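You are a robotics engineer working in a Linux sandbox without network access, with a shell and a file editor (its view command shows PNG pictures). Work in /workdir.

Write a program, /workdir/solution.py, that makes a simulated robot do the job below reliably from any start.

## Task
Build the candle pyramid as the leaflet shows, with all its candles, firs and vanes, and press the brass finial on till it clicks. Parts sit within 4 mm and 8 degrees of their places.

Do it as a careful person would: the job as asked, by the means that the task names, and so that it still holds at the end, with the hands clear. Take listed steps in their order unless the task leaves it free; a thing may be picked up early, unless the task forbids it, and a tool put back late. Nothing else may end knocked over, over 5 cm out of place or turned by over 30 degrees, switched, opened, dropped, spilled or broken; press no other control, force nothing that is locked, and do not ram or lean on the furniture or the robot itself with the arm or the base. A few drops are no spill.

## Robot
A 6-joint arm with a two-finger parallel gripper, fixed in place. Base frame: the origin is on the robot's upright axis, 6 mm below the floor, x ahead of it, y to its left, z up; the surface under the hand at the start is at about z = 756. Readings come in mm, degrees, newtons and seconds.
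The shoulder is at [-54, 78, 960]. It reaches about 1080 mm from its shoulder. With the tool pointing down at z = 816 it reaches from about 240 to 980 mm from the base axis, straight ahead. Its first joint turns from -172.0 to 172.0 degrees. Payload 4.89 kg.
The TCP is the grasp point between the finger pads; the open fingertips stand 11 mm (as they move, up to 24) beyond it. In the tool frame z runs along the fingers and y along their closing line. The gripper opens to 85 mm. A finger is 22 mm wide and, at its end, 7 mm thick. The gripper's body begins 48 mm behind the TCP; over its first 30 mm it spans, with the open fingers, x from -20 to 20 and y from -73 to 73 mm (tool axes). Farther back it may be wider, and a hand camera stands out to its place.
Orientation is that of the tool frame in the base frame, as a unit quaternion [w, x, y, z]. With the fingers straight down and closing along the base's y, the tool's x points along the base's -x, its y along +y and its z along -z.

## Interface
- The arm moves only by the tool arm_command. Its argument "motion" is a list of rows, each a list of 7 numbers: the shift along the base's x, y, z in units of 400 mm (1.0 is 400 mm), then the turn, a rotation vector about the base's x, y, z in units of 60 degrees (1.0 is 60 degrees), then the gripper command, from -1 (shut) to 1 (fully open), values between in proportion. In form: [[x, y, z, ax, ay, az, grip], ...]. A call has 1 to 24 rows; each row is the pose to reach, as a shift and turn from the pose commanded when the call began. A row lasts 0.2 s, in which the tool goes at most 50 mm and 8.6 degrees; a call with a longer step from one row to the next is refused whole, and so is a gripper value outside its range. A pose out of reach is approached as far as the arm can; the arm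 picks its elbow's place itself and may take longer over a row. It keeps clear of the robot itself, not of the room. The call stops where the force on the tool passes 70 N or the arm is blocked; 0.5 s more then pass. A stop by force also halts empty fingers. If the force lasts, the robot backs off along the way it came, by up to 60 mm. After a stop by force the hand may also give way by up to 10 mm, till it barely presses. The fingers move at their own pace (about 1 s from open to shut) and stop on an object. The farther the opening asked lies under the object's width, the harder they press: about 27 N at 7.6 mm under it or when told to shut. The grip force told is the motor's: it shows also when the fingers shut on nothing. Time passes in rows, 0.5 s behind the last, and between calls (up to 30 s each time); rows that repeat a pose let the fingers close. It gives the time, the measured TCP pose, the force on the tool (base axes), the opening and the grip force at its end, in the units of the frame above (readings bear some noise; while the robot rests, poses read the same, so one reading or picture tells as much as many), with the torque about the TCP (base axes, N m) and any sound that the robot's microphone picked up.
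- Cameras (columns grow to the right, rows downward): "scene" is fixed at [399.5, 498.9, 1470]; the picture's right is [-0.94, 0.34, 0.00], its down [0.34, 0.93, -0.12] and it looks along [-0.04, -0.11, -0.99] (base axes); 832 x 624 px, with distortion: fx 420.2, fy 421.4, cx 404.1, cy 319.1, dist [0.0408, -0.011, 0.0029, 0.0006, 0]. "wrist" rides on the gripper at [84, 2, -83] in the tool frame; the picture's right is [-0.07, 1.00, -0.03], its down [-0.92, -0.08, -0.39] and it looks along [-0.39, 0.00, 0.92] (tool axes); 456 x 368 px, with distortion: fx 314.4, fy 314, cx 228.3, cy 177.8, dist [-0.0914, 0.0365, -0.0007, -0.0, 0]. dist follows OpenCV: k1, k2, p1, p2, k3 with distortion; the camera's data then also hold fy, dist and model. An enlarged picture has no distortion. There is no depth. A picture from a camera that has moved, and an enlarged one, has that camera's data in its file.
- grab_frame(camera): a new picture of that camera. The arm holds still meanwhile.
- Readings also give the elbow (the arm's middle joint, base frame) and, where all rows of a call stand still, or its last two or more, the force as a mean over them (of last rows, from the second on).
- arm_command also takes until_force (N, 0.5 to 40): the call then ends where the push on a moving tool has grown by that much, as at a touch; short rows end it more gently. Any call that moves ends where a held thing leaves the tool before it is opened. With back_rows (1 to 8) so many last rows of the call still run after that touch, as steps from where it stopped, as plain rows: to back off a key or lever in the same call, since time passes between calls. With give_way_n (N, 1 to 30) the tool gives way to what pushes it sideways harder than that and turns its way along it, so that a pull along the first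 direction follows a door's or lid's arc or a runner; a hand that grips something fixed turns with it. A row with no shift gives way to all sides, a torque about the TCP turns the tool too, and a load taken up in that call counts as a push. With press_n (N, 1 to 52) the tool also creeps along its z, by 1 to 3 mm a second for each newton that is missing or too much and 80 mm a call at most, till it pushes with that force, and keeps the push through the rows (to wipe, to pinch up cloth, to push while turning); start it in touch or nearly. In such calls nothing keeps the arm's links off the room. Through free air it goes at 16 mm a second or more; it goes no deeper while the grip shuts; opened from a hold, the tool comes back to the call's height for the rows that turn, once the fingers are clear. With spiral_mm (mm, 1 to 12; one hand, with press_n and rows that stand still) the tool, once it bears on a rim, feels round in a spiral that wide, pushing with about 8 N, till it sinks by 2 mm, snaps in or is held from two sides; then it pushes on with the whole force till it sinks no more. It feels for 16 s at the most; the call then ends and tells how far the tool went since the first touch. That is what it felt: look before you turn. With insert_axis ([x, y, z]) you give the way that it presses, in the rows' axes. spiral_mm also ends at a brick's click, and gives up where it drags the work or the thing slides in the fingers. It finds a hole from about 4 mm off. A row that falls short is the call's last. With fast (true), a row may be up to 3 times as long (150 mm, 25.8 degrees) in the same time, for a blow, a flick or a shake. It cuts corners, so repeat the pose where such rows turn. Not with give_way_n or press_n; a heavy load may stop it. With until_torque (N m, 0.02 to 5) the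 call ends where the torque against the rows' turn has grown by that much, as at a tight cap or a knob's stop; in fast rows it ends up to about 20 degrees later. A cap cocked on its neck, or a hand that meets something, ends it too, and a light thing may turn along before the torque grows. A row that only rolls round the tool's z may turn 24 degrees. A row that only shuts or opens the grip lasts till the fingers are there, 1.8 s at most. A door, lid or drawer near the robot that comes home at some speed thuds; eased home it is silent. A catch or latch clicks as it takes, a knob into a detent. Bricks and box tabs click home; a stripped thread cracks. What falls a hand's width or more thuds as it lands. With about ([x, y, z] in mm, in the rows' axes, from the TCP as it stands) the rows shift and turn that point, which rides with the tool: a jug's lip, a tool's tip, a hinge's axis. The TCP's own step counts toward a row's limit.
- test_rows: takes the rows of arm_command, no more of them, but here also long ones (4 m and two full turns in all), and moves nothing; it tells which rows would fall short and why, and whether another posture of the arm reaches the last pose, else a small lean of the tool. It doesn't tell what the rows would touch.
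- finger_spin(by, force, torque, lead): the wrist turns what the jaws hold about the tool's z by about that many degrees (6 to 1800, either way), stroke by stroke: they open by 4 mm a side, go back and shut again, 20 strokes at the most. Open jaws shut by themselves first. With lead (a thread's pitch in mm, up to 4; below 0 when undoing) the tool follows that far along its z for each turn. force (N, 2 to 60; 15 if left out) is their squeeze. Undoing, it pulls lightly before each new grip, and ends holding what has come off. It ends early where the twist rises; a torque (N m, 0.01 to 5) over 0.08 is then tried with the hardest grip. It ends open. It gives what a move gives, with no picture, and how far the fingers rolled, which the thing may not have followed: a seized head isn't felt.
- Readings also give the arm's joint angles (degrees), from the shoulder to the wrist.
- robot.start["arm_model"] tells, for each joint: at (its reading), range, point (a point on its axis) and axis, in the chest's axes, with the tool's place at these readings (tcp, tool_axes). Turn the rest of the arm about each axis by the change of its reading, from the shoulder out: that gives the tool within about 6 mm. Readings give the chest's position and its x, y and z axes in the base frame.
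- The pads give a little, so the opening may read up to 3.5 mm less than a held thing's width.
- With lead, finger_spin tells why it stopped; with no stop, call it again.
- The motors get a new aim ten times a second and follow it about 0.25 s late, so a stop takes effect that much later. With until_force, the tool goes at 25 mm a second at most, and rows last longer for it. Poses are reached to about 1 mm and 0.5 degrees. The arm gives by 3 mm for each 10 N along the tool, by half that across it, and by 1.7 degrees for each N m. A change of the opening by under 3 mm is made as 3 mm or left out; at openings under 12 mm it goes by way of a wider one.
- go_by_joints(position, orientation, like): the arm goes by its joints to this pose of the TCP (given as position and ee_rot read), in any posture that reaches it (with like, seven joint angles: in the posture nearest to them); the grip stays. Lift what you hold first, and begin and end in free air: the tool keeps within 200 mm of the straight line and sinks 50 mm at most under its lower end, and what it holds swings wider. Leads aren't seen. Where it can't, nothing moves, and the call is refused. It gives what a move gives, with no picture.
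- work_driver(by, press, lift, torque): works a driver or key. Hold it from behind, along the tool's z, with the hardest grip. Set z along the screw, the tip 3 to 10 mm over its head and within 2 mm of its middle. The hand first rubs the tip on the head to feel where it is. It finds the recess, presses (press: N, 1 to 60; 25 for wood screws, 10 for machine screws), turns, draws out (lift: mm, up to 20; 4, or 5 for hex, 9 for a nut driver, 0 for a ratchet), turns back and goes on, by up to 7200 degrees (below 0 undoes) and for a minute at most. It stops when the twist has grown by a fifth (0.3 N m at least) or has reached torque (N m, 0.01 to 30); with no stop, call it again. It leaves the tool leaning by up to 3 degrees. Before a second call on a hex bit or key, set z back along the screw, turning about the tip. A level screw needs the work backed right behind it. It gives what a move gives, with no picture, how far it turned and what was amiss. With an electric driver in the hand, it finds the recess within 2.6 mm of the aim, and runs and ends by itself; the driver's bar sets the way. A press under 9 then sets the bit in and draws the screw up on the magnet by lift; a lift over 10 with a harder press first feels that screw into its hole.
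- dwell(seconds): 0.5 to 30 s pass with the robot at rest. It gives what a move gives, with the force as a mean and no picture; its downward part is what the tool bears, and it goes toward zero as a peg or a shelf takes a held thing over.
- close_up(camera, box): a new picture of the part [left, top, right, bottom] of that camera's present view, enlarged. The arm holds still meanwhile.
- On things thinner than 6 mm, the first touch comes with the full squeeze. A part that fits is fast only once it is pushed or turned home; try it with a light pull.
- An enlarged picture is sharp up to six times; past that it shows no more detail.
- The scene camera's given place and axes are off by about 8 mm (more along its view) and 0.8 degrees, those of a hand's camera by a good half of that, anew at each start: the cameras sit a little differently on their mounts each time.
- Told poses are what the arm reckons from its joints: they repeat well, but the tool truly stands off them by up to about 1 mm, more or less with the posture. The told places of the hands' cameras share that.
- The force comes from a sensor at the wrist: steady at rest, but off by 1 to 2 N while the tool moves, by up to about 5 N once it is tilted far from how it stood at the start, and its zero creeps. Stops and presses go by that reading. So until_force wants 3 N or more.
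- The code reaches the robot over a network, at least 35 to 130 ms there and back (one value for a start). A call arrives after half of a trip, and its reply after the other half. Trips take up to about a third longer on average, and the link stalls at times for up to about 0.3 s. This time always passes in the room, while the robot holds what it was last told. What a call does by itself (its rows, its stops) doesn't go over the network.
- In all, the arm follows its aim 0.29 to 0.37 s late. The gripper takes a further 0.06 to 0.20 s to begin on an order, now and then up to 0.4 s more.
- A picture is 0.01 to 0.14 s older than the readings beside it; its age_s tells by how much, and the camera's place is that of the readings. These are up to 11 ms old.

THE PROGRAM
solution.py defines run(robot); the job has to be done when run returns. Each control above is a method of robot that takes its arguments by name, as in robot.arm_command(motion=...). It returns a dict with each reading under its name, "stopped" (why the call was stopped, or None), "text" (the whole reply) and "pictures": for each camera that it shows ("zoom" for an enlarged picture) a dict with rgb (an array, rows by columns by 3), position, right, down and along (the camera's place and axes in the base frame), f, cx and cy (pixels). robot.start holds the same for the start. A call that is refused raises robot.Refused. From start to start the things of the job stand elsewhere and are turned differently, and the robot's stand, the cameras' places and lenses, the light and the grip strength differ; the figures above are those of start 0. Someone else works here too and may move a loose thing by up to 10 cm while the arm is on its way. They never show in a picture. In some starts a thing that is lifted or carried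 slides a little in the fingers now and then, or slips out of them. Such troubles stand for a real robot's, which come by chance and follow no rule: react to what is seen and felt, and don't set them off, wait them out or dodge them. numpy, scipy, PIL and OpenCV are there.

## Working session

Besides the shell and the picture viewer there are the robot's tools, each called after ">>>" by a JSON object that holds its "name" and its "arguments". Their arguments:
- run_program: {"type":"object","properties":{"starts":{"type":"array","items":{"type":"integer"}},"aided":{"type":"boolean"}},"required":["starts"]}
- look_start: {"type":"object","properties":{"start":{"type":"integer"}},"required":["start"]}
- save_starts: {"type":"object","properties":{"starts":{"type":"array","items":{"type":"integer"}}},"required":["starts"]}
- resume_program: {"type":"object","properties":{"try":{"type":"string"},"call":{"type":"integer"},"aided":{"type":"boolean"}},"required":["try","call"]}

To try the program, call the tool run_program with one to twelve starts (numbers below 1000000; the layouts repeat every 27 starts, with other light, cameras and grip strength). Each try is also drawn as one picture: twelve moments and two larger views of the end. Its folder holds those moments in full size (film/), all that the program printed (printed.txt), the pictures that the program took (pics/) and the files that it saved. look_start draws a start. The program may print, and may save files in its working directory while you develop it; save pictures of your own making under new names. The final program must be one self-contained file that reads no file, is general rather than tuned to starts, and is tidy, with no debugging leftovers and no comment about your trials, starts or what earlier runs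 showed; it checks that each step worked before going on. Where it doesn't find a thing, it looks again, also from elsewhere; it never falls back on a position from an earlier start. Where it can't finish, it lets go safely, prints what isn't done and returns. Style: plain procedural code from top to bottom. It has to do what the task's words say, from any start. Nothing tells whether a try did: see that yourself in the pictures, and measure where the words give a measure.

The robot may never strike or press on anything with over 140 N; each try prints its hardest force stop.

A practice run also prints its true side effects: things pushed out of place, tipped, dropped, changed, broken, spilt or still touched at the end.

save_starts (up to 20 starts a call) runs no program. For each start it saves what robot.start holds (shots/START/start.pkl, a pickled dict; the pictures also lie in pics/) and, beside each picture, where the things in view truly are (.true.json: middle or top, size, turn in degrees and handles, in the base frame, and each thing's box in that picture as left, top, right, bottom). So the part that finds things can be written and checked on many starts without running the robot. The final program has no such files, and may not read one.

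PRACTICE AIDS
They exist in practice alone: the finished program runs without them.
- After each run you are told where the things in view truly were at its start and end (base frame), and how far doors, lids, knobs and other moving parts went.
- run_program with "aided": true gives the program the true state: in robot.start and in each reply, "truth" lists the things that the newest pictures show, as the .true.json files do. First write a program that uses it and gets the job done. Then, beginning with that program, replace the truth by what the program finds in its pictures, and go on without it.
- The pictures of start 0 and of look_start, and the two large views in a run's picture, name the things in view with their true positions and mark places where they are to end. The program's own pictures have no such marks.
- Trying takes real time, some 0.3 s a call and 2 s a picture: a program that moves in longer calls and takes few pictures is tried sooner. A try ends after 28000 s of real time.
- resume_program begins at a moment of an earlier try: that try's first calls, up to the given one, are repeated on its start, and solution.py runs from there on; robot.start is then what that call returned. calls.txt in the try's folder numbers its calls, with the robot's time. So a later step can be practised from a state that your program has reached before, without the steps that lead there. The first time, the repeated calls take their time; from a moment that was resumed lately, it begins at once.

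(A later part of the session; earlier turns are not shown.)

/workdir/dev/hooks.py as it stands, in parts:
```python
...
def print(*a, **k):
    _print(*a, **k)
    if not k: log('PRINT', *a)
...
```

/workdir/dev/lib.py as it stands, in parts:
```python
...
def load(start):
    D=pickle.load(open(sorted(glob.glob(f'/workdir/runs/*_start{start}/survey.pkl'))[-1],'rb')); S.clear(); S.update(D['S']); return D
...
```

```bash
cd /workdir && cat src/80_steps.py; cat dev/hooks.py dev/sum.sh dev/build.sh
```

```text
# ---------------------------------------------------------------- taking and placing parts

def go(goal):
    if not travel(goal):
        raise Mishap("the arm did not get to where it should")


def clear_of(thing, tool):
    """The pose on the way out from a grasp at which the fingertips are above the thing."""
    rise = corners_of(thing)[:, 2].max() + 15 - carry(tool, hand_corners(round(S["width"])))[:, 2].min()
    return shift(*way_out(tool) * max(rise, 30)) @ tool


def descend(tool, thing):
    """Lowers the empty hand gently to a pose at the thing."""
    if creep(shift(*way_out(tool) * 16) @ tool, 5, 6) or creep(tool, 2, 5):
        raise Mishap(f"the fingers met something on the way to a {thing['kind']}")


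def make_room(push):
    """Pushes a thing along the ground with the shut hand and looks where it went."""
    mover, start = push["mover"], push["start"]
    mover["pushes"] = mover.get("pushes", 0) + 1
    set_grip(0, 2)
    go(drawn_in(clear_of(mover, start), 3))
    descend(start, mover)
    creep(shift(*push["way"] * push["length"]) @ start, 3, 8)
    back = shift(*-push["way"] * 3) @ S["aim"]
    move([back, back] + climb(back, 40, way_out(back)))
    mover["pose"] = between(mover["pose"], push["result"], (norm((back - start)[:3, 3]) + 3) / push["length"])
    if not measure(mover, heading(start)) and mover["kind"] in STEPS:
        raise Mishap(f"the {forget(mover)} did not go where it was pushed")


def lift():
    move(line(S["aim"], drawn_in(shift(z=22) @ S["aim"], 2), 5))


def pick(thing, chosen):
    """Takes the thing with the planned grasp and lifts it clear; one that is cocked in a hole is set straight first."""
    narrow, wide = chosen["widths"]
    set_grip(wide + PLAY, 0)
    go(drawn_in(clear_of(thing, thing["pose"] @ chosen["taken"]), 3))
    found = refit(thing, [snap(corners_of(thing), 8)], (2, 2, 0.1, 0.2, 0.2, 1), 2)
    if found["shown"] > 25 and not settle(thing, found):
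        raise Mishap(f"a {forget(thing)} is not where it was")
    grasp = thing["pose"] @ chosen["taken"]
    descend(grasp, thing)
    set_grip(narrow - 9, 2)
    if not narrow - 3.6 < S["width"] < wide + 3:
        raise Mishap(f"the fingers did not close on the {thing['kind']} as they should")
    askew, square = (inv(S["tool"]) @ grasp @ inv(chosen[stage]) for stage in ("taken", "held"))
    S["held"] = thing
    thing.update({"pose": S["tool"] @ square, "in hand": square})
    thing["view"] = hold_view()
    if "seat" in thing and thing["pose"][2, 2] > 0.95:
        seat = true_seat(thing["kind"], thing.pop("seat"))
        if norm(seat[:3, 3] - thing["pose"][:3, 3]) < 12:
            upright = turn_about(thing["pose"][:3, 3], np.degrees(np.cross(thing["pose"][:3, 2], Z)))
            move(line(S["aim"], upright @ S["aim"], 2), touching=True)
    lift()
    if norm(turn_between(askew, square)) > 1:
        find_skew(askew)


def release():
    """Opens the fingers and backs off from the part."""
    thing, S["held"] = S["held"], None
    set_grip(S["width"] + PLAY + 0.5, 2)
    away = drawn_in(clear_of(thing, S["aim"]), 2)
    free = drawn_in(shift(*way_out(S["aim"]) * 18) @ S["aim"], 2)
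    move(line(S["aim"], free, 6) + line(free, away, 15))


def best_turn(place):
    """Of the turns that leave the held part alike, the one in which the hand best brings it to the place."""
    thing = S["held"]
    turns = alike(thing["kind"])
    points = near_obstacles(thing, place @ turns)
    for slack in (0, 2, 5):
        grasp = {"tool": inv(thing["in hand"]), "width": max(0, S["width"] - slack)}
        _, index = best_pose(shift(z=slack) @ place @ turns, grasp, points)
        if index is not None:
            return turns[index]
    raise Mishap(f"the {thing['kind']} sits too badly in the fingers to be placed")


def holding_at(pose, height=0.0):
    """The tool pose that has the held part this high over a pose."""
    return shift(z=height) @ pose @ inv(S["held"]["in hand"])


def offset_from(pose):
    """How far the held part is from a pose."""
    return S["tool"][:3, 3] - holding_at(pose)[:3, 3]


def hover(place, height):
    """Brings the held part that high over the place, anew if it slides on the way. Returns the place as turned."""
    for _ in range(4):
        go(holding_at(place, height))
        check_hold()
        if norm(turn_between(S["tool"], holding_at(place))) < 3 and norm(offset_from(place) - Z * height) < 3:
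            return place
        place = place @ best_turn(place)
    raise Mishap(f"the {S['held']['kind']} keeps sliding in the fingers")


def put_down(spot):
    check_hold()
    spot = hover(spot @ best_turn(spot), 20)
    if not creep(holding_at(spot, 3), 4, 5):
        creep(holding_at(spot, -1), 0.5, 3)
    release()


def sight_seat(kind, tool):
    """Fits what carries a kind of part to pictures from both sides of a tool pose. Tells whether it is there."""
    hosts = built(*{"crossbar": ("shaft", "pillar"), "finial": ("hub", "shaft")}.get(kind, SEATS[kind][:1]))
    size, views = S["held"]["shape"]["radius"], [[] for _ in hosts]
    below = [*(tool @ S["held"]["in hand"])[:2, 3], S["base"]["pose"][2, 3]]
    across = unit(tool[:3, 1] * [1, 1, 0]) * (35 + 0.4 * size)
    for side in sorted((across, -across), key=lambda way: way @ (tool - S["tool"])[:3, 3]):
        if travel_to_first((drawn_in(shift(*side + Z * rise) @ tool, 5) for rise in range(int(0.4 * size), 150, 15)), 14):
            for host, pictures in zip(hosts, views):
                pictures.append(snap([below], 50) if host is S["base"] else snap(corners_of(host), 6))
    seen = []
    for host, pictures in zip(hosts, views):
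        slack = {"base": (2, 2, 0.7, 0, 0, 0.5), "turntable": (1, 1, 0.7, 0.3, 0.3, 15), "hub": (2, 2, 0.7, 4, 4, 15)}
        seen.append(settle(host, refit(host, pictures, slack.get(host["kind"], (1, 1, 0.5, 1, 1, 0)))))
    return any(seen)


def ease_off(rise):
    """Takes the push off what the hand bears on, and rises that much more."""
    move(line(S["aim"], shift(z=max(0, (S["tool"] - S["aim"])[2, 3] + rise)) @ S["aim"], 6), 0, touching=True)


def feel_down(seat, step, unloaded, firm, lowest=-3.5):
    """Lowers the held part step by step, giving way sideways, till it bears with that force or is that low."""
    eased = 0
    for _ in range(60):
        push = S["force"] - unloaded
        bears, rubs = push[2] > firm, norm(push[:2]) > max(1.3, 0.25 * push[2])
        eased = eased + 1 if bears else 0
        if bears and not rubs or eased > 3 or offset_from(seat)[2] < lowest:
            break
        move([shift(*np.clip(0.15 * push[:2], -1, 1) * rubs, 0 if bears else -step) @ S["aim"]], 0, touching=True)
    return offset_from(seat)


def work_in(seat, depth):
    """Lowers the held part into its seat. Where it lands on a rim, it is tried at the likeliest place beside.

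    A candle sits tight in its cup: once it has entered it is pushed on, since a pull would lift the base.
    """
    kind = S["held"]["kind"]
    grid = np.stack(np.meshgrid(*[np.arange(-4, 4.1, 0.2)] * 2, [0]), -1).reshape(-1, 3)
    offsets, even = carry(turn(Z * heading(S["tool"])), grid), 1 / (1 + norm(grid / [1.2, 0.8, 1]) ** 2)
    odds, gate, step = even, depth, np.clip(depth / 8, 1.2, 2.5)
    if creep(holding_at(seat, depth + 4), 5, 5):
        move([shift(z=4) @ S["aim"]])
        gate = offset_from(seat)[2] - 4
    unloaded = S["force"]
    for _ in range(16):
        aim = shift(*offsets[odds.argmax()]) @ seat
        move([holding_at(aim, gate + 3.5), holding_at(aim, gate + 1.5)])
        offset = feel_down(seat, step, unloaded, 7 if kind == "candle" else 3)
        entered = kind == "candle" and offset[2] < depth - 2.2
        if entered:
            feel_down(seat, step, unloaded, 25, 1)
            offset = feel_down(seat, step, unloaded, 10)
        elif 2.5 < offset[2] < min(depth, 14) - 4:
            offset = feel_down(seat, step, unloaded, 7)
        log("insert", kind, grid[odds.argmax(), :2], "got", carry(turn(-Z * heading(S["tool"])), offset))  #DEV
        if (S["force"] - unloaded)[2] < 1.2:
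            raise Mishap(f"the {kind} met nothing where its seat should be")
        if entered or offset[2] < max(3, 0.4 * min(depth, 14)):
            return
        log_pic(S["held"], "stuck")  #DEV
        odds = (even if offset[2] < gate - 4 else odds) * (1 - 0.97 * np.exp(-(norm((offsets - offset)[:, :2]) / 0.7) ** 4))
        gate = offset[2]
        ease_off(3.5)
    raise Mishap(f"the {kind} did not go in")


def insert(thing, number):
    """Brings the held part over its seat and lowers it till it is home."""
    kind, depth = thing["kind"], SEATS[thing["kind"]][2] * S["scale"]
    for last_try in (False, True):
        check_hold()
        spin = best_turn(seat_pose(kind, number))
        if sight_seat(kind, holding_at(seat_pose(kind, number) @ spin, depth + (45 if kind in ("hub", "turntable") else 15))):
            break
        if last_try:
            raise Mishap(f"the {kind}'s seat is not where it was")
        find_base_again()
    seat = hover(seat_pose(kind, number) @ spin, depth + 18)
    S["clicked"] = False
    work_in(seat, depth)
    ease_off(-0.3)
    thing.update(built=True, seat=number)
    release()


def press_on(thing, force):
    """Presses on a part's point with a fingertip of the shut hand, harder step by step, up to a click or that force."""
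    point = top_of(thing)
    touches = [shift(*point) @ pointing_down(facing(point, spin)) @ shift(0, 3, -fingertip(0)) for spin in range(-150, 151, 30)]
    _, index = best_pose(shift(z=-8) @ touches, {"tool": np.eye(4), "width": 0}, obstacles(thing))
    if index is None:
        raise Mishap(f"the hand can't get at the {thing['kind']} to press it")
    set_grip(0, 2)
    go(shift(z=12) @ touches[index])
    unloaded = S["force"]
    if not creep(shift(z=-12) @ touches[index], 1.5, 4):
        raise Mishap(f"the fingers did not meet the {thing['kind']}")
    first = S["tool"]
    for _ in range(25):
        if S["clicked"] or (S["force"] - unloaded)[2] > force or (first - S["tool"])[2, 3] > 12:
            break
        move([shift(*0.7 * (touches[index] - S["tool"])[:2, 3], -2.5) @ S["aim"]], touching=True)
    ease_off(22)


def misfit(thing):
    """Looks at a part that was put in its seat. Returns how far it is off and by how much it leans."""
    kind, hubs = thing["kind"], built("hub") if thing["kind"] == "vane" else []
    views = close_views([thing, *hubs], heading(S["tool"]))
    if not [locate(one, views) for one in (*hubs, thing)][-1]:
        raise Mishap(f"the {forget(thing)} is not in its place")
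    seat, anchor = true_seat(kind, thing["seat"]), 0 * Z if kind == "vane" else thing["shape"]["middle"]
    off = carry(thing["pose"], anchor) - carry(seat, anchor)
    tilt = abs(wrap(angle_between(thing["pose"][:3, 2], seat[:3, 2]), 180))
    log("seated", kind, (off @ seat[:3, :3]).round(2), "tilt %.1f" % tilt, "yaw %.1f" % bearing((inv(S["base"]["pose"]) @ thing["pose"])[:3, 0]))  #DEV
    return off, tilt


def check_seated(thing):
    """Looks whether the part sits in its place; if not, it counts as loose again. A candle that stands high is pressed in."""
    off, tilt = misfit(thing)
    if thing["kind"] == "candle" and 2 < off[2] < 12 and tilt < 7:
        press_on(thing, 35)
        off, tilt = misfit(thing)
    if norm(off) > 3.5 or tilt > 7:
        thing["built"] = False
        raise Mishap(f"the {thing['kind']} is not in its place")


def next_move(thing):
    """What to do next with a loose part: a plan to take it, or a push where that is awkward or impossible; or None."""
    chosen = plan_part(thing)
    awkward = not chosen or chosen["cost"] > 50 and thing["kind"] not in ROUND
    return awkward and plan_push(thing) or chosen


def add_part(kind):
    """Brings one part of this kind into the pyramid, or at least to where it can be taken better."""
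    find_lost()
    if not loose(kind):
        set_grip(85)
        search(STEPS, overview(S["ground"]), *TABLE)
    if not loose(kind):
        raise Mishap(f"no {kind} can be found")
    for thing in sorted(loose(kind), key=lambda part: (part.get("tries", 0), abs(part["pose"][2, 2]))):
        chosen = plan_part(thing)
        if chosen:
            break
    thing["tries"] = thing.get("tries", 0) + 1
    yaw = heading(thing["pose"] @ chosen["taken"]) if chosen else facing(middle_of(thing), S["dice"].uniform(-100, 100))
    check_surroundings(thing, yaw)
    if not measure(thing, yaw):
        raise Mishap(f"a {forget(thing)} is not where it was")
    chosen = next_move(thing)
    if not chosen:
        raise Mishap(f"the {kind} can't be taken where it is")
    log_plan(thing, chosen)  #DEV
    if "mover" in chosen:
        make_room(chosen)
    elif "seat" in chosen:
        pick(thing, chosen)
        insert(thing, chosen["seat"])
        check_seated(thing)
    else:
        pick(thing, chosen)
        put_down(chosen["spot"])
        thing["laid"] = True
        if not measure(thing, facing(middle_of(thing))):
            raise Mishap(f"the {forget(thing)} did not stay where it was put")


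def set_aside(thing):
    """Puts the held part down on a free spot, as it hangs in the fingers."""
    rest = resting(thing["kind"], shift(*-thing["pose"][:3, 3]) @ thing["pose"])
    spots = [spot for free in free_spots(thing, rest) for spot in free @ alike(thing["kind"]) if spot[2, 2] * rest[2, 2] >= 0]
    grasp = {"tool": inv(thing["in hand"]), "width": S["width"]}
    for rise in (0, 5, 15, 40):
        _, index = best_pose(shift(z=rise) @ np.reshape(spots, (-1, 4, 4)), grasp, obstacles(thing))
        if index is not None and travel(holding_at(spots[index], rise + 30)):
            break
    creep(shift(z=S["ground"][2, 3] - S["aim"][2, 3]) @ S["aim"], 2, 4)
    release()


def recover():
    """Gets the hand empty and up in free air."""
    for _ in range(3):
        try:
            if S["held"]:
                move(climb(S["aim"], 70))
                set_aside(S["held"])
            else:
                set_grip(max(S["grip"], S["width"] + PLAY * (S["width"] > S["grip"] + 1)))
            move(climb(S["aim"], 50, way_out(S["aim"])))
            return
        except Mishap as trouble:
            print(f"While letting go, {trouble}.")


def finial_ready():
    """Whether the finial stands upright where the hand can take it once the vanes are on."""
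    return any(finial["pose"][2, 2] > 0.98 and norm((finial["pose"] - S["base"]["pose"])[:2, 3]) > ROTOR_ROOM
               for finial in loose("finial"))


def persist(action, done, attempts):
    """Repeats an action till its work is done. Tells whether it is."""
    S["setbacks"] = 0
    for _ in range(attempts):
        if done():
            break
        try:
            log_state(getattr(action, "args", ["press"])[0])  #DEV
            action()
            S["setbacks"] = 0
        except Mishap as trouble:
            print(f"Setback: {trouble}.")
            S["setbacks"] += 1
            recover()
    return done()


def build():
    """Does the leaflet's steps in their order, as far as they can be done."""
    for kind, count in STEPS.items():
        if kind in ("crossbar", "hub", "vane") and free_seats(kind):
            persist(functools.partial(add_part, "finial"), finial_ready, 3)
        if not persist(functools.partial(add_part, kind), lambda: not free_seats(kind), 2 * count + 4):
            return
    persist(lambda: press_on(built("finial")[0], 56), lambda: S["clicked"], 3)


def run(robot):
    start = robot.start
    S.update(robot=robot, lenses=start.get("pictures"), grip=85.0, held=None, things=[], lost=[], setbacks=0,
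             clicked=False, dice=np.random.default_rng(0))
    if resumed(robot): return finish()  #DEV
    note(start)
    read_arm(start)
    S["aim"] = S["tool"]
    S["mount"] = S["told mount"] = inv(S["tool"]) @ camera_pose(start["pictures"]["wrist"])
    if not survey():
        print("Not done: the pyramid's base was not found, so nothing is built.")
        return
    finish()


def finish():
    build()
    recover()
    undone = [kind for kind in STEPS if free_seats(kind)] or ["the finial's click"] * (not S["clicked"])
    print(f"Not done: {', '.join(undone)}." if undone else "The pyramid is built.")


import pickle, time, os
np.set_printoptions(suppress=True, linewidth=200, precision=2)
DEV = dict(n=0, t0=time.time(), t=0, calls=0)
def log(*a):
    with open('log.txt', 'a') as f: print(f"[{DEV['t']:.0f}|{time.time()-DEV['t0']:.0f}|c{DEV['calls']}]", *a, file=f)
_print = print
def print(*a, **k):
    _print(*a, **k)
    if not k: log('PRINT', *a)
class Counting:
    def __init__(s, r): s.r = r; s.Refused = r.Refused; s.start = r.start
    def __getattr__(s, n):
        def f(**k):
            DEV['calls'] += 1; return getattr(s.r, n)(**k)
        return f
def log_reply(r, o, aim, touching):
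    DEV['t'] = r['time']
    extra = {k: v for k, v in r.items() if k not in ('time','position','ee_rot','force','torque','grip_width','grasp_force','joint angles','elbow','chest position','chest axes','text','pictures','stopped','mean force','truth') and not k.startswith('joints allow') and 'as much as was asked' not in str(v)}
    if o or extra or r['stopped'] or touching and S['held']:
        log('  mv', o or '', np.array(r['position']), 'e', (S['tool'] - aim)[:3, 3].round(1), 'F', S['force'], 'T', r['torque'], 'w', r['grip_width'], (r['stopped'] or '')[:60], str(extra)[:400] if extra else '')
def slim(v): return {k: v[k] for k in ('rgb','f','centre','eye','tool','width','distance','hand') if k in v}
def bare(t): return {k: v for k, v in t.items() if k not in ('shape', 'view')}
def dump(tag, **k):
    DEV['n'] += 1; os.makedirs('d', exist_ok=True)
    pickle.dump(dict(k, tag=tag, scale=S['scale'], ground=S['ground'], things=[bare(t) for t in S['things']]), open(f"d/{DEV['n']:03d}.pkl", 'wb')); return f"#{DEV['n']}"
def delta(a, b, R=np.eye(3)):
    return f"d{(middle_of(b)-middle_of(a))@R} r{(turn_between(a['pose'], b['pose'])@R).round(1)} s{b['support']:.2f}"+(f" g{b['gain']:.2f}" if 'gain' in b else '')
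def log_fit(t, f, views):
    if len(views) == 1 and views[0]['f'] < 340 and f['support'] > .3 and not t['built']: return
    log(dump('fit', views=[slim(v) for v in views], before=bare(t), found=bare(f)), 'fit', t['kind'], len(views), delta(t, f), f"m{f['merit']:.2f} n{f['shown']:.0f} tilt{angle_between(f['pose'][:3,2],Z):.1f} z{(f['pose'][2,3]-S['ground'][2,3])/S['scale']:.1f}")
def log_hold(t, firm, slid, f, views):
    R = S['tool'][:3, :3]
    log(dump('hold', views=[slim(v) for v in views], before=bare(t), found=bare(f)), 'hold', delta(t, firm, R), '| slid', delta(t, slid, R), '' if f['pose'] is firm['pose'] else 'SLID '+delta(t, f, R))
def log_pic(t, tag):
    v = snap([t['pose'][:3, 3] if t['pose'][2, 2] > 0 else carry(t['pose'], 2*t['shape']['middle'])], {'crossbar': 90, 'hub': 45, 'turntable': 60}.get(t['kind'], 22))
    log(dump(tag, views=[slim(v)], found=bare(t), before=bare(t)), tag)
def log_search(kind, views):
    log(dump('search', views=[slim(v) for v in views]), 'search', kind, [(carry(inv(S['ground']), middle_of(t)).round(), round(float(t['merit']), 2)) for t in loose(kind)])
def log_plan(t, c):
    if 'mover' in c: return log('plan push', c['mover']['kind'], 'for', t['kind'], f"gain {c['gain']:.0f} length {c['length']} lean {angle_between(c['start'][:3,2],-Z):.0f}", c['way'] @ S['ground'][:3, :3])
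    c = dict(c, grasp=c['taken'], width=c['widths'][1]); T = t['pose'] @ c['grasp']
    log('plan', t['kind'], carry(inv(S['ground']), middle_of(t)).round(), f"cost {c['cost']:.0f} w {c['width']:.1f} lean {angle_between(T[:3,2],-Z):.0f} seat {c.get('seat')} tip", carry(c['grasp'], Z*fingertip(c['width'])).round(1))
def log_state(kind):
    st = {k: v for k, v in S.items() if k not in ('robot', 'shapes', 'things', 'base', 'lost')}
    os.makedirs('st', exist_ok=True)
    pickle.dump(dict(st, things=[bare(t) for t in S['things']], lost=[bare(t) for t in S['lost']]), open(f"st/{DEV['calls']}.pkl", 'wb')); log('=====', kind)
def resumed(robot):
    S['robot'] = Counting(robot)
    if robot.start['time'] < 1: return False
    path = open('/workdir/dev/resume.txt').read().strip(); S.update(pickle.load(open(path, 'rb'))); make_shapes(S['scale'])
    DEV['calls'] = int(os.path.basename(path)[:-4])
    for t in S['things'] + S['lost']: t['shape'] = S['shapes'][t['kind']]
    S['base'] = S['things'][0]; note(robot.start); S.setdefault('aim', S['tool']); return True
#!/bin/bash
# sum.sh RUN -> one line per event worth noting
for r in /workdir/runs/$1*; do echo "== ${r##*/}"; python3 - "$r/log.txt" <<'P'
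import sys,re
out=[]
for l in open(sys.argv[1]):
    m=re.match(r'\[(\d+)\|(\d+)\|c(\d+)\] (.*)',l.rstrip())
    if not m: continue
    t,rt,c,x=m.groups()
    if x.startswith('PRINT'): out.append(f"\n  c{c} {x[6:]}")
    elif x.startswith('plan push'): out.append(f"c{c}:PUSH({x[10:18]})")
    elif x.startswith('plan'):
        k=x.split()[1]; co=re.search(r'cost (\d+).*lean (\d+) seat (\w+)',x); out.append(k[:3]+('R' if co[3]=='None' else '')+(f"[{co[1]}/{co[2]}]" if int(co[1])>33 else ''))
    elif 'SLID' in x: out.append(x.split()[0]+'SLID')
    elif x.endswith('stuck'): out.append('x')
    elif ' search ' in x: out.append('search')
    elif x.startswith('seated'):
        v=[float(a) for a in re.search(r'\[(.*?)\]',x)[1].split()]; ti=float(re.search(r'tilt ([\d.]+)',x)[1])
        if sum(a*a for a in v)>1.5**2 or ti>3.5: out.append(f"c{c}off{v}t{ti}")
    elif 'stopped' in x and 'until_force' not in x: out.append(f"c{c}STOP")
print(' '.join(out),f"t{t}/{rt}")
P
done
#!/bin/bash
# build.sh -> dev build with logging; build.sh final -> stripped build
cd /workdir
if [ "$1" = final ]; then cat src/*.py | grep -v '#DEV$'; else cat src/*.py dev/hooks.py "$@"; fi | python3 -c "import sys; sys.stdout.write(sys.stdin.read().rstrip()+'\n')" > solution.py; python3 -m py_compile solution.py && wc -l solution.py
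```

```bash
cd /workdir && ls runs/018_start171 runs/018_start171/d runs/018_start171/film; grep -v "  mv" runs/018_start171/log.txt | grep -v " X " | tail -12; cat dev/v.py; grep -A1 -B1 "X twist" runs/018_start171/log.txt | cut -c1-200
```

```text
runs/018_start171:
calls.txt
d
film
film.png
log.txt
pics
printed.txt
solution.py
st

runs/018_start171/d:
001.pkl
002.pkl
003.pkl

runs/018_start171/film:
00_0s.png
01_19s.png
02_44s.png
03_89s.png
04_115s.png
05_136s.png
06_174s.png
07_206s.png
08_256s.png
09_299s.png
10_372s.png
11_419s.png
[0|356|c258] ===== fir
[335|363|c264] #1 fit fir 2 d[ 0.17  3.12 -0.1 ] r[-0.4  2.  -0.7] s0.65 m0.82 n119 tilt0.7 z0.6
[335|363|c264] plan fir [ 158. -104.   27.] cost 10 w 22.1 lean 1 seat 1 tip [ 0.  0. 10.]
[339|366|c267] #2 fit fir 1 d[ 0.   -0.15  0.01] r[ 0.  0. -0.] s0.72 m0.90 n59 tilt0.7 z0.6
[418|575|c312] #3 stuck
"""v.py RUN COLS WIDTH n[:view][r] ... -> dev/a.png ; r = raw"""
exec(open('/workdir/dev/lib.py').read())
def getd(run,n):
    d=pickle.load(open(glob.glob(f'/workdir/runs/{run}*/d/{int(n):03d}.pkl')[0],'rb'))
    if S.get('scale')!=d['scale']: make_shapes(d['scale'])
    for t in d['things']+[d[k] for k in ('before','found') if k in d]: t['shape']=S['shapes'][t['kind']]
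    S.update(ground=d['ground'],things=d['things'],base=d['things'][0],lost=[],held=None)
    if 'found' in d:
        d['me']=min((t for t in d['things'] if t['kind']==d['found']['kind']),key=lambda t:abs(t['pose']-d['before']['pose']).sum()); d['around']=others(d['me'])
    if d['views']: S['mount']=inv(d['views'][0]['tool'])@d['views'][0]['eye']
    return d
if __name__=='__main__' and sys.argv[0].endswith('v.py'):
    run,cols,w=sys.argv[1],int(sys.argv[2]),int(sys.argv[3]); ims=[];nm=[]
    for a in sys.argv[4:]:
        if '_' in a: run=a; continue
        raw=a.endswith('r'); a=a.rstrip('r'); n,*k=a.split(':'); d=getd(run,n)
        for v in ([d['views'][int(k[0])]] if k else d['views']):
            T=[] if raw else [d['found']] if d['tag'] in('fit','hold') else d['things']
            ims.append(overlay(v,T,d.get('around',d['things'])+([d['me']] if 'me' in d and len(T)>1 else []))); nm.append(f"{n} {d['tag']}")
    mont(ims,cols,w,names=nm)
[354|400|c276]   mv  [532.8 527.3 789.1] e [ 0.2  0.1 -0.3] F [-0.5 -0.1 -0.5] T [0.08, -0.04, -0.64] w 22.0  
[354|400|c276] X twist z 1.6 aim 1.9 [-0.5 -0.1 -0.5]
[355|403|c277]   mv  [533.  527.5 789.2] e [ 0.4  0.3 -0.7] F [-1.5 -0.8 -0.1] T [-0.04, -0.01, 0.59] w 21.6  
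--
[360|421|c280]   mv  [533.  527.  790.6] e [ 0.4 -0.2 -0.3] F [-0.5 -0.4 -2.3] T [0.13, -0.06, -0.85] w 21.6  
[360|421|c280] X twist z 3.1 aim 3.4 [-0.5 -0.4 -2.3]
[362|424|c281]   mv  [533.  527.  790.6] e [ 0.4 -0.2 -0.8] F [ 0.2 -0.3 -4.9] T [0.12, -0.01, -0.84] w 21.6  
--
[365|435|c282]   mv  [532.8 527.3 792. ] e [0.2 0.1 0.6] F [ 1.1  1.3 -1.9] T [0.15, -0.14, 0.58] w 21.6  
[365|435|c282] X twist z 4.5 aim 3.9 [ 1.1  1.3 -1.9]
[366|438|c283]   mv  [532.8 527.4 792. ] e [0.2 0.2 0.1] F [ 0.4 -0.1 -1.7] T [0.03, -0.03, 0.77] w 21.6  
--
[372|457|c286]   mv  [533.2 526.7 793.7] e [ 0.6 -0.5  0.8] F [-0.4 -0.9  3.2] T [-0.01, -0.05, -0.18] w 21.1  
[372|457|c286] X twist z 6.2 aim 5.4 [-0.4 -0.9  3.2]
[373|460|c287]   mv  [533.2 526.7 793.7] e [ 0.6 -0.5  0.3] F [-0.7 -0.5  3.1] T [-0.03, -0.09, -0.2] w 21.1  
```

```bash
cd /workdir && export OMP_NUM_THREADS=1; python3 dev/v.py 018_start171 2 560 1r 2r 3r; grep -B1 " X " runs/018_start171/log.txt | grep mv | cut -c1-140 | sed -n '14,45p'
```

```text
[367|441|c284]   mv  [532.8 527.4 792.1] e [ 0.2  0.2 -0.3] F [ 0.2 -0.6 -2.3] T [0.05, -0.03, 0.77] w 21.6  
[368|444|c285]   mv  [532.8 527.4 792.1] e [ 0.2  0.2 -0.8] F [ 0.6 -0.6 -5.3] T [0.09, -0.04, 0.78] w 21.6  
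[372|457|c286]   mv  [533.2 526.7 793.7] e [ 0.6 -0.5  0.8] F [-0.4 -0.9  3.2] T [-0.01, -0.05, -0.18] w 21.1  
[373|460|c287]   mv  [533.2 526.7 793.7] e [ 0.6 -0.5  0.3] F [-0.7 -0.5  3.1] T [-0.03, -0.09, -0.2] w 21.1  
[374|462|c288]   mv  [533.2 526.7 793.7] e [ 0.6 -0.5 -0.2] F [ 0.1 -0.2  1. ] T [0.01, -0.03, -0.19] w 21.1  
[375|465|c289]   mv  [533.2 526.7 793.7] e [ 0.6 -0.5 -0.7] F [-0.1 -0.4  0.6] T [0.04, -0.04, -0.2] w 21.1  
[382|481|c291]   mv  [533.2 526.7 793.7] e [ 0.6 -0.5 -1.2] F [ 0.1 -0.3 -2. ] T [0.06, -0.01, -0.23] w 21.1  
[383|484|c292]   mv  [533.2 526.7 793.8] e [ 0.6 -0.5 -1.6] F [-0.5 -0.7 -2.5] T [0.08, -0.07, -0.22] w 21.1  
[384|486|c293]   mv  [533.2 526.8 793.8] e [ 0.6 -0.4 -2.1] F [ 0.5 -2.7 -4.6] T [-0.06, -0.1, -0.22] w 21.1  
[398|521|c296]   mv  [532.7 527.  794.5] e [ 0.1 -0.2 -1.4] F [ 2.3 -0.2 -5.5] T [0.06, -0.17, -0.33] w 21.1  
[400|528|c297]   mv  [532.8 527.1 794.6] e [ 0.2 -0.1 -1.3] F [ 1.5  0.2 -2.6] T [0.09, -0.16, -0.19] w 21.1  
[402|531|c298]   mv  [532.9 527.2 794.6] e [ 0.3 -0.  -1.8] F [ 0.3 -0.2 -4.9] T [0.08, -0.12, -0.19] w 21.1  
[404|538|c299]   mv  [532.7 527.2 794.8] e [ 0.1 -0.  -1.6] F [-0.2 -1.1 -5.8] T [0.05, -0.04, -0.25] w 21.1  
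[407|545|c300]   mv  [532.8 527.  794.9] e [ 0.2 -0.2 -1.5] F [-1.  -0.8 -3.3] T [0.04, -0.07, -0.08] w 21.1  
[408|548|c301]   mv  [532.7 527.  794.9] e [ 0.1 -0.2 -2. ] F [-0.5 -0.5 -6. ] T [0.05, -0.11, -0.09] w 21.1  
[409|551|c302]   mv  [532.7 527.  795. ] e [ 0.1 -0.2 -2.9] F [-0.6 -0.8 -8.4] T [0.09, -0.14, -0.1] w 21.1  
[410|554|c303]   mv  [532.8 526.8 795.1] e [ 0.2 -0.4 -3.8] F [ -0.4  -0.8 -11.3] T [0.08, -0.12, -0.09] w 21.1  
[411|556|c304]   mv  [532.8 526.8 795.4] e [ 0.2 -0.4 -4.5] F [ -0.8  -0.7 -13.6] T [0.05, -0.15, -0.09] w 21.1  
[412|559|c305]   mv  [533.  527.3 796. ] e [ 0.4  0.1 -4.9] F [ -0.7  -0.9 -13.4] T [0.05, -0.09, -0.1] w 21.1  
[413|561|c306]   mv  [532.7 527.2 797.6] e [ 0.1 -0.  -4.3] F [ -0.4   0.  -13.9] T [0.0, -0.03, -0.09] w 21.1  
[414|564|c307]   mv  [532.7 527.3 798.1] e [ 0.1  0.1 -4.8] F [ -0.4  -0.1 -13.4] T [-0.03, -0.03, -0.09] w 21.1  
[415|566|c308]   mv  [532.9 527.5 799.7] e [ 0.3  0.3 -4.2] F [ -0.8  -0.2 -13.4] T [0.02, -0.09, -0.12] w 21.1  
[416|569|c309]   mv  [532.9 527.5 800.2] e [ 0.3  0.3 -4.7] F [ -0.7  -0.2 -13.2] T [-0.01, -0.07, -0.12] w 21.1  
[417|572|c310]   mv  [532.9 527.5 800.9] e [ 0.3  0.3 -5. ] F [ -0.4  -0.2 -13.5] T [-0.02, -0.02, -0.13] w 21.1  
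[418|574|c311]   mv  [532.9 527.7 802.4] e [ 0.3  0.5 -4.5] F [ -0.5  -0.3 -14. ] T [0.04, -0.01, -0.13] w 21.1  
```

View /workdir/dev/a.png

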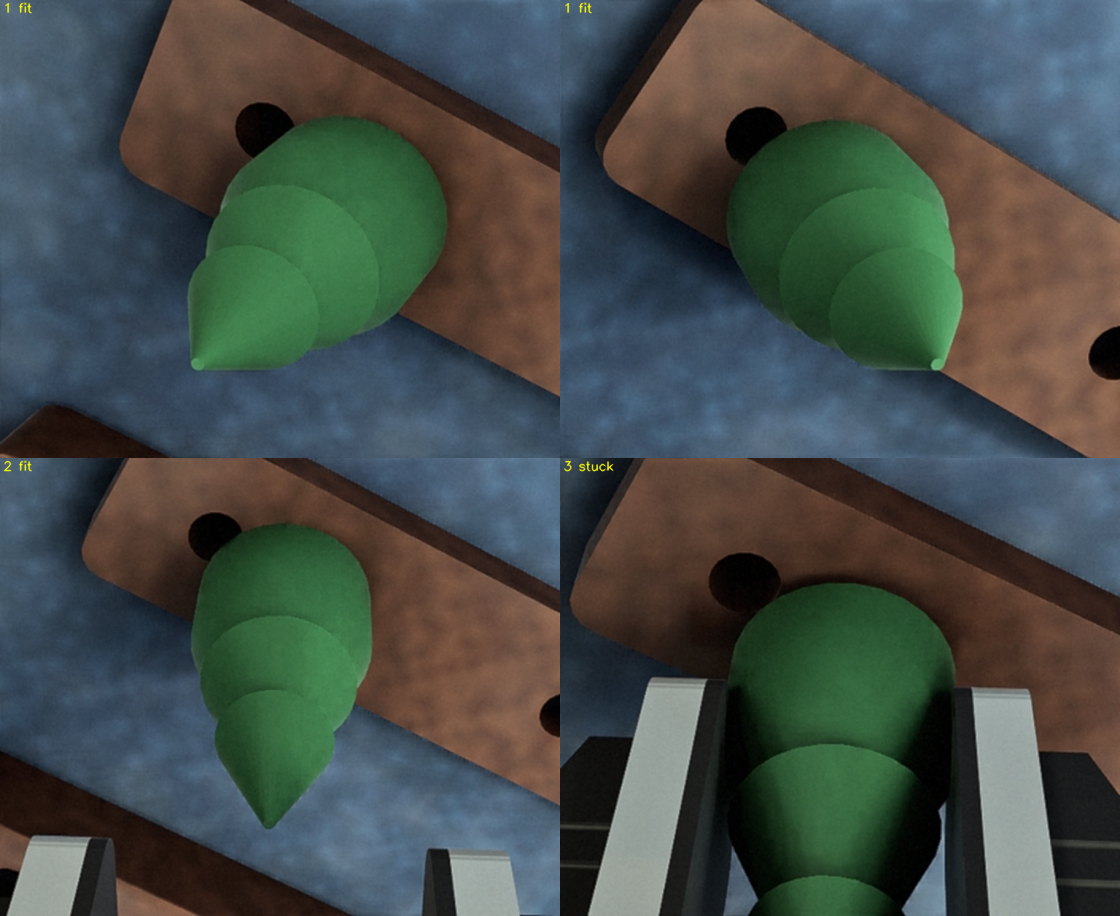

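```bash
cd /workdir && python3 - <<'P'
import json,glob,numpy as np
for s in sorted(glob.glob('shots/*'),key=lambda x:int(x.split('/')[1])):
    out=[]
    for f in glob.glob(s+'/pics/*scene*.true.json')+glob.glob(s+'/pics/*wrist*.true.json'):
        d=json.load(open(f))
        T=d if isinstance(d,list) else d.get('things',d)
        out+=T
    if s.endswith('/9'):
        for t in out: print(str(t)[:220])
P
ls runs | tail -32; grep -n "c27[0-9]\]\|c28[0-9]\]" runs/017_start171/log.txt | cut -c1-220 | head -20
```

```text
{'name': 'red pyramid candle', 'centre': [596.0, 505.0, 789.0], 'size': [13.0, 13.0, 71.0], 'yaw': 170.0, 'tilt': 0, 'foot_top_z': [754.0, 825.0], 'box': [285, 255, 300, 275]}
{'name': 'red pyramid candle', 'centre': [584.0, 571.0, 789.0], 'size': [13.0, 13.0, 71.0], 'yaw': -113.0, 'tilt': 0, 'foot_top_z': [754.0, 825.0], 'box': [267, 275, 282, 291]}
{'name': 'red pyramid candle', 'centre': [575.0, 615.0, 789.0], 'size': [13.0, 13.0, 71.0], 'yaw': -113.0, 'tilt': 0, 'foot_top_z': [754.0, 825.0], 'box': [254, 290, 269, 306]}
{'name': 'red pyramid candle', 'centre': [537.0, 657.0, 789.0], 'size': [13.0, 13.0, 71.0], 'yaw': -49.0, 'tilt': 0, 'foot_top_z': [754.0, 825.0], 'box': [249, 312, 268, 329]}
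{'name': 'white turntable', 'centre': [301.0, 470.0, 770.0], 'size': [96.0, 96.0, 33.0], 'yaw': 151.0, 'tilt': 0, 'foot_top_z': [754.0, 786.0], 'box': [368, 310, 408, 349]}
{'name': 'green peg fir', 'centre': [517.0, 453.0, 772.0], 'size': [22.0, 22.0, 53.0], 'yaw': -146.0, 'tilt': 0, 'foot_top_z': [746.0, 799.0], 'box': [326, 266, 336, 280]}
{'name': 'green peg fir', 'centre': [710.0, 482.0, 772.0], 'size': [22.0, 22.0, 53.0], 'yaw': 25.0, 'tilt': 0, 'foot_top_z': [746.0, 799.0], 'box': [270, 235, 282, 249]}
{'name': 'green peg fir', 'centre': [533.0, 523.0, 781.0], 'size': [22.0, 22.0, 53.0], 'yaw': -149.0, 'tilt': 2, 'foot_top_z': [754.0, 808.0], 'box': [300, 280, 311, 293]}
{'name': 'pyramid shaft', 'centre': [664.0, 541.0, 822.0], 'size': [14.0, 14.0, 138.0], 'yaw': -125.0, 'tilt': 0, 'foot_top_z': [754.0, 891.0], 'box': [244, 233, 271, 267]}
{'name': 'turned pillar', 'centre': [652.0, 597.0, 816.0], 'size': [17.0, 17.0, 124.0], 'yaw': -25.0, 'tilt': 0, 'foot_top_z': [754.0, 878.0], 'box': [228, 254, 257, 284]}
{'name': 'turned pillar', 'centre': [614.0, 656.0, 816.0], 'size': [17.0, 17.0, 124.0], 'yaw': -117.0, 'tilt': 0, 'foot_top_z': [754.0, 878.0], 'box': [216, 280, 248, 309]}
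{'name': 'pyramid crossbar', 'centre': [644.0, 807.0, 759.0], 'size': [162.0, 25.0, 12.0], 'yaw': 33.0, 'tilt': 0, 'foot_top_z': [754.0, 765.0], 'box': [153, 334, 220, 352]}
{'name': 'vane hub', 'centre': [397.0, 445.0, 761.0], 'size': [62.0, 62.0, 15.0], 'yaw': -165.0, 'tilt': 0, 'foot_top_z': [754.0, 769.0], 'box': [353, 287, 379, 311]}
{'name': 'pyramid vane', 'centre': [90.0, 365.0, 756.0], 'size': [95.0, 35.0, 28.0], 'yaw': 174.0, 'tilt': 74, 'foot_top_z': [731.0, 781.0], 'box': [467, 335, 503, 364]}
{'name': 'pyramid vane', 'centre': [127.0, 476.0, 767.0], 'size': [95.0, 35.0, 28.0], 'yaw': -169.0, 'tilt': 4, 'foot_top_z': [750.0, 784.0], 'box': [424, 362, 464, 391]}
{'name': 'pyramid vane', 'centre': [118.0, 524.0, 767.0], 'size': [95.0, 35.0, 28.0], 'yaw': -169.0, 'tilt': 4, 'foot_top_z': [751.0, 784.0], 'box': [413, 381, 454, 412]}
{'name': 'red pyramid candle', 'centre': [596.0, 505.0, 789.0], 'size': [13.0, 13.0, 71.0], 'yaw': 170.0, 'tilt': 0, 'foot_top_z': [754.0, 825.0]}
{'name': 'red pyramid candle', 'centre': [584.0, 571.0, 789.0], 'size': [13.0, 13.0, 71.0], 'yaw': -113.0, 'tilt': 0, 'foot_top_z': [754.0, 825.0]}
{'name': 'red pyramid candle', 'centre': [575.0, 615.0, 789.0], 'size': [13.0, 13.0, 71.0], 'yaw': -113.0, 'tilt': 0, 'foot_top_z': [754.0, 825.0]}
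{'name': 'red pyramid candle', 'centre': [537.0, 657.0, 789.0], 'size': [13.0, 13.0, 71.0], 'yaw': -49.0, 'tilt': 0, 'foot_top_z': [754.0, 825.0]}
{'name': 'white turntable', 'centre': [301.0, 470.0, 770.0], 'size': [96.0, 96.0, 33.0], 'yaw': 151.0, 'tilt': 0, 'foot_top_z': [754.0, 786.0]}
{'name': 'green peg fir', 'centre': [517.0, 453.0, 772.0], 'size': [22.0, 22.0, 53.0], 'yaw': -146.0, 'tilt': 0, 'foot_top_z': [746.0, 799.0]}
{'name': 'green peg fir', 'centre': [710.0, 482.0, 772.0], 'size': [22.0, 22.0, 53.0], 'yaw': 25.0, 'tilt': 0, 'foot_top_z': [746.0, 799.0]}
{'name': 'green peg fir', 'centre': [533.0, 523.0, 781.0], 'size': [22.0, 22.0, 53.0], 'yaw': -149.0, 'tilt': 2, 'foot_top_z': [754.0, 808.0]}
{'name': 'pyramid shaft', 'centre': [664.0, 541.0, 822.0], 'size': [14.0, 14.0, 138.0], 'yaw': -125.0, 'tilt': 0, 'foot_top_z': [754.0, 891.0]}
{'name': 'turned pillar', 'centre': [652.0, 597.0, 816.0], 'size': [17.0, 17.0, 124.0], 'yaw': -25.0, 'tilt': 0, 'foot_top_z': [754.0, 878.0]}
{'name': 'turned pillar', 'centre': [614.0, 656.0, 816.0], 'size': [17.0, 17.0, 124.0], 'yaw': -117.0, 'tilt': 0, 'foot_top_z': [754.0, 878.0]}
{'name': 'pyramid crossbar', 'centre': [644.0, 807.0, 759.0], 'size': [162.0, 25.0, 12.0], 'yaw': 33.0, 'tilt': 0, 'foot_top_z': [754.0, 765.0]}
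{'name': 'vane hub', 'centre': [397.0, 445.0, 761.0], 'size': [62.0, 62.0, 15.0], 'yaw': -165.0, 'tilt': 0, 'foot_top_z': [754.0, 769.0]}
{'name': 'pyramid vane', 'centre': [90.0, 365.0, 756.0], 'size': [95.0, 35.0, 28.0], 'yaw': 174.0, 'tilt': 74, 'foot_top_z': [731.0, 781.0]}
{'name': 'pyramid vane', 'centre': [127.0, 476.0, 767.0], 'size': [95.0, 35.0, 28.0], 'yaw': -169.0, 'tilt': 4, 'foot_top_z': [750.0, 784.0]}
{'name': 'pyramid vane', 'centre': [118.0, 524.0, 767.0], 'size': [95.0, 35.0, 28.0], 'yaw': -169.0, 'tilt': 4, 'foot_top_z': [751.0, 784.0]}
011_start128
011_start129
011_start130
011_start131
011_start132
011_start133
011_start134
012_start113
012_start122
013_start122
014_start113
015_start135
015_start136
015_start138
015_start139
015_start144
015_start149
015_start153
015_start155
016_start119
016_start122
016_start127
016_start134
017_start162
017_start165
017_start170
017_start171
017_start174
017_start180
017_start182
017_start187
018_start171
139:[347|533|c273] #34 hold d[0.11 0.37 0.2 ] r[ 1.5 -0.2 -0.7] s0.75 g0.01 | slid d[-0.51  0.32  0.89] r[1.7 0.2 0.1] s0.78 g0.06 
140:[351|554|c277] #35 fit turntable 2 d[ 0.58 -0.04  0.14] r[ 0.  -0.1 -4.7] s0.04 m0.03 n100 tilt0.2 z20.6
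141:[354|577|c278]   mv  [389.1 704.8 957.9] e [-13.4  -7.8 -20.1] F [-0.5 -0.9  0.9] T [0.11, -0.12, 0.01] w 11.6 stopped in row 12: the held thing left the tool; the command {'heard': 'thud, thud', 'stopped in row 12':
142:[354|577|c278] PRINT Setback: a fir slipped out of the fingers.
143:[357|584|c280] ===== fir
```

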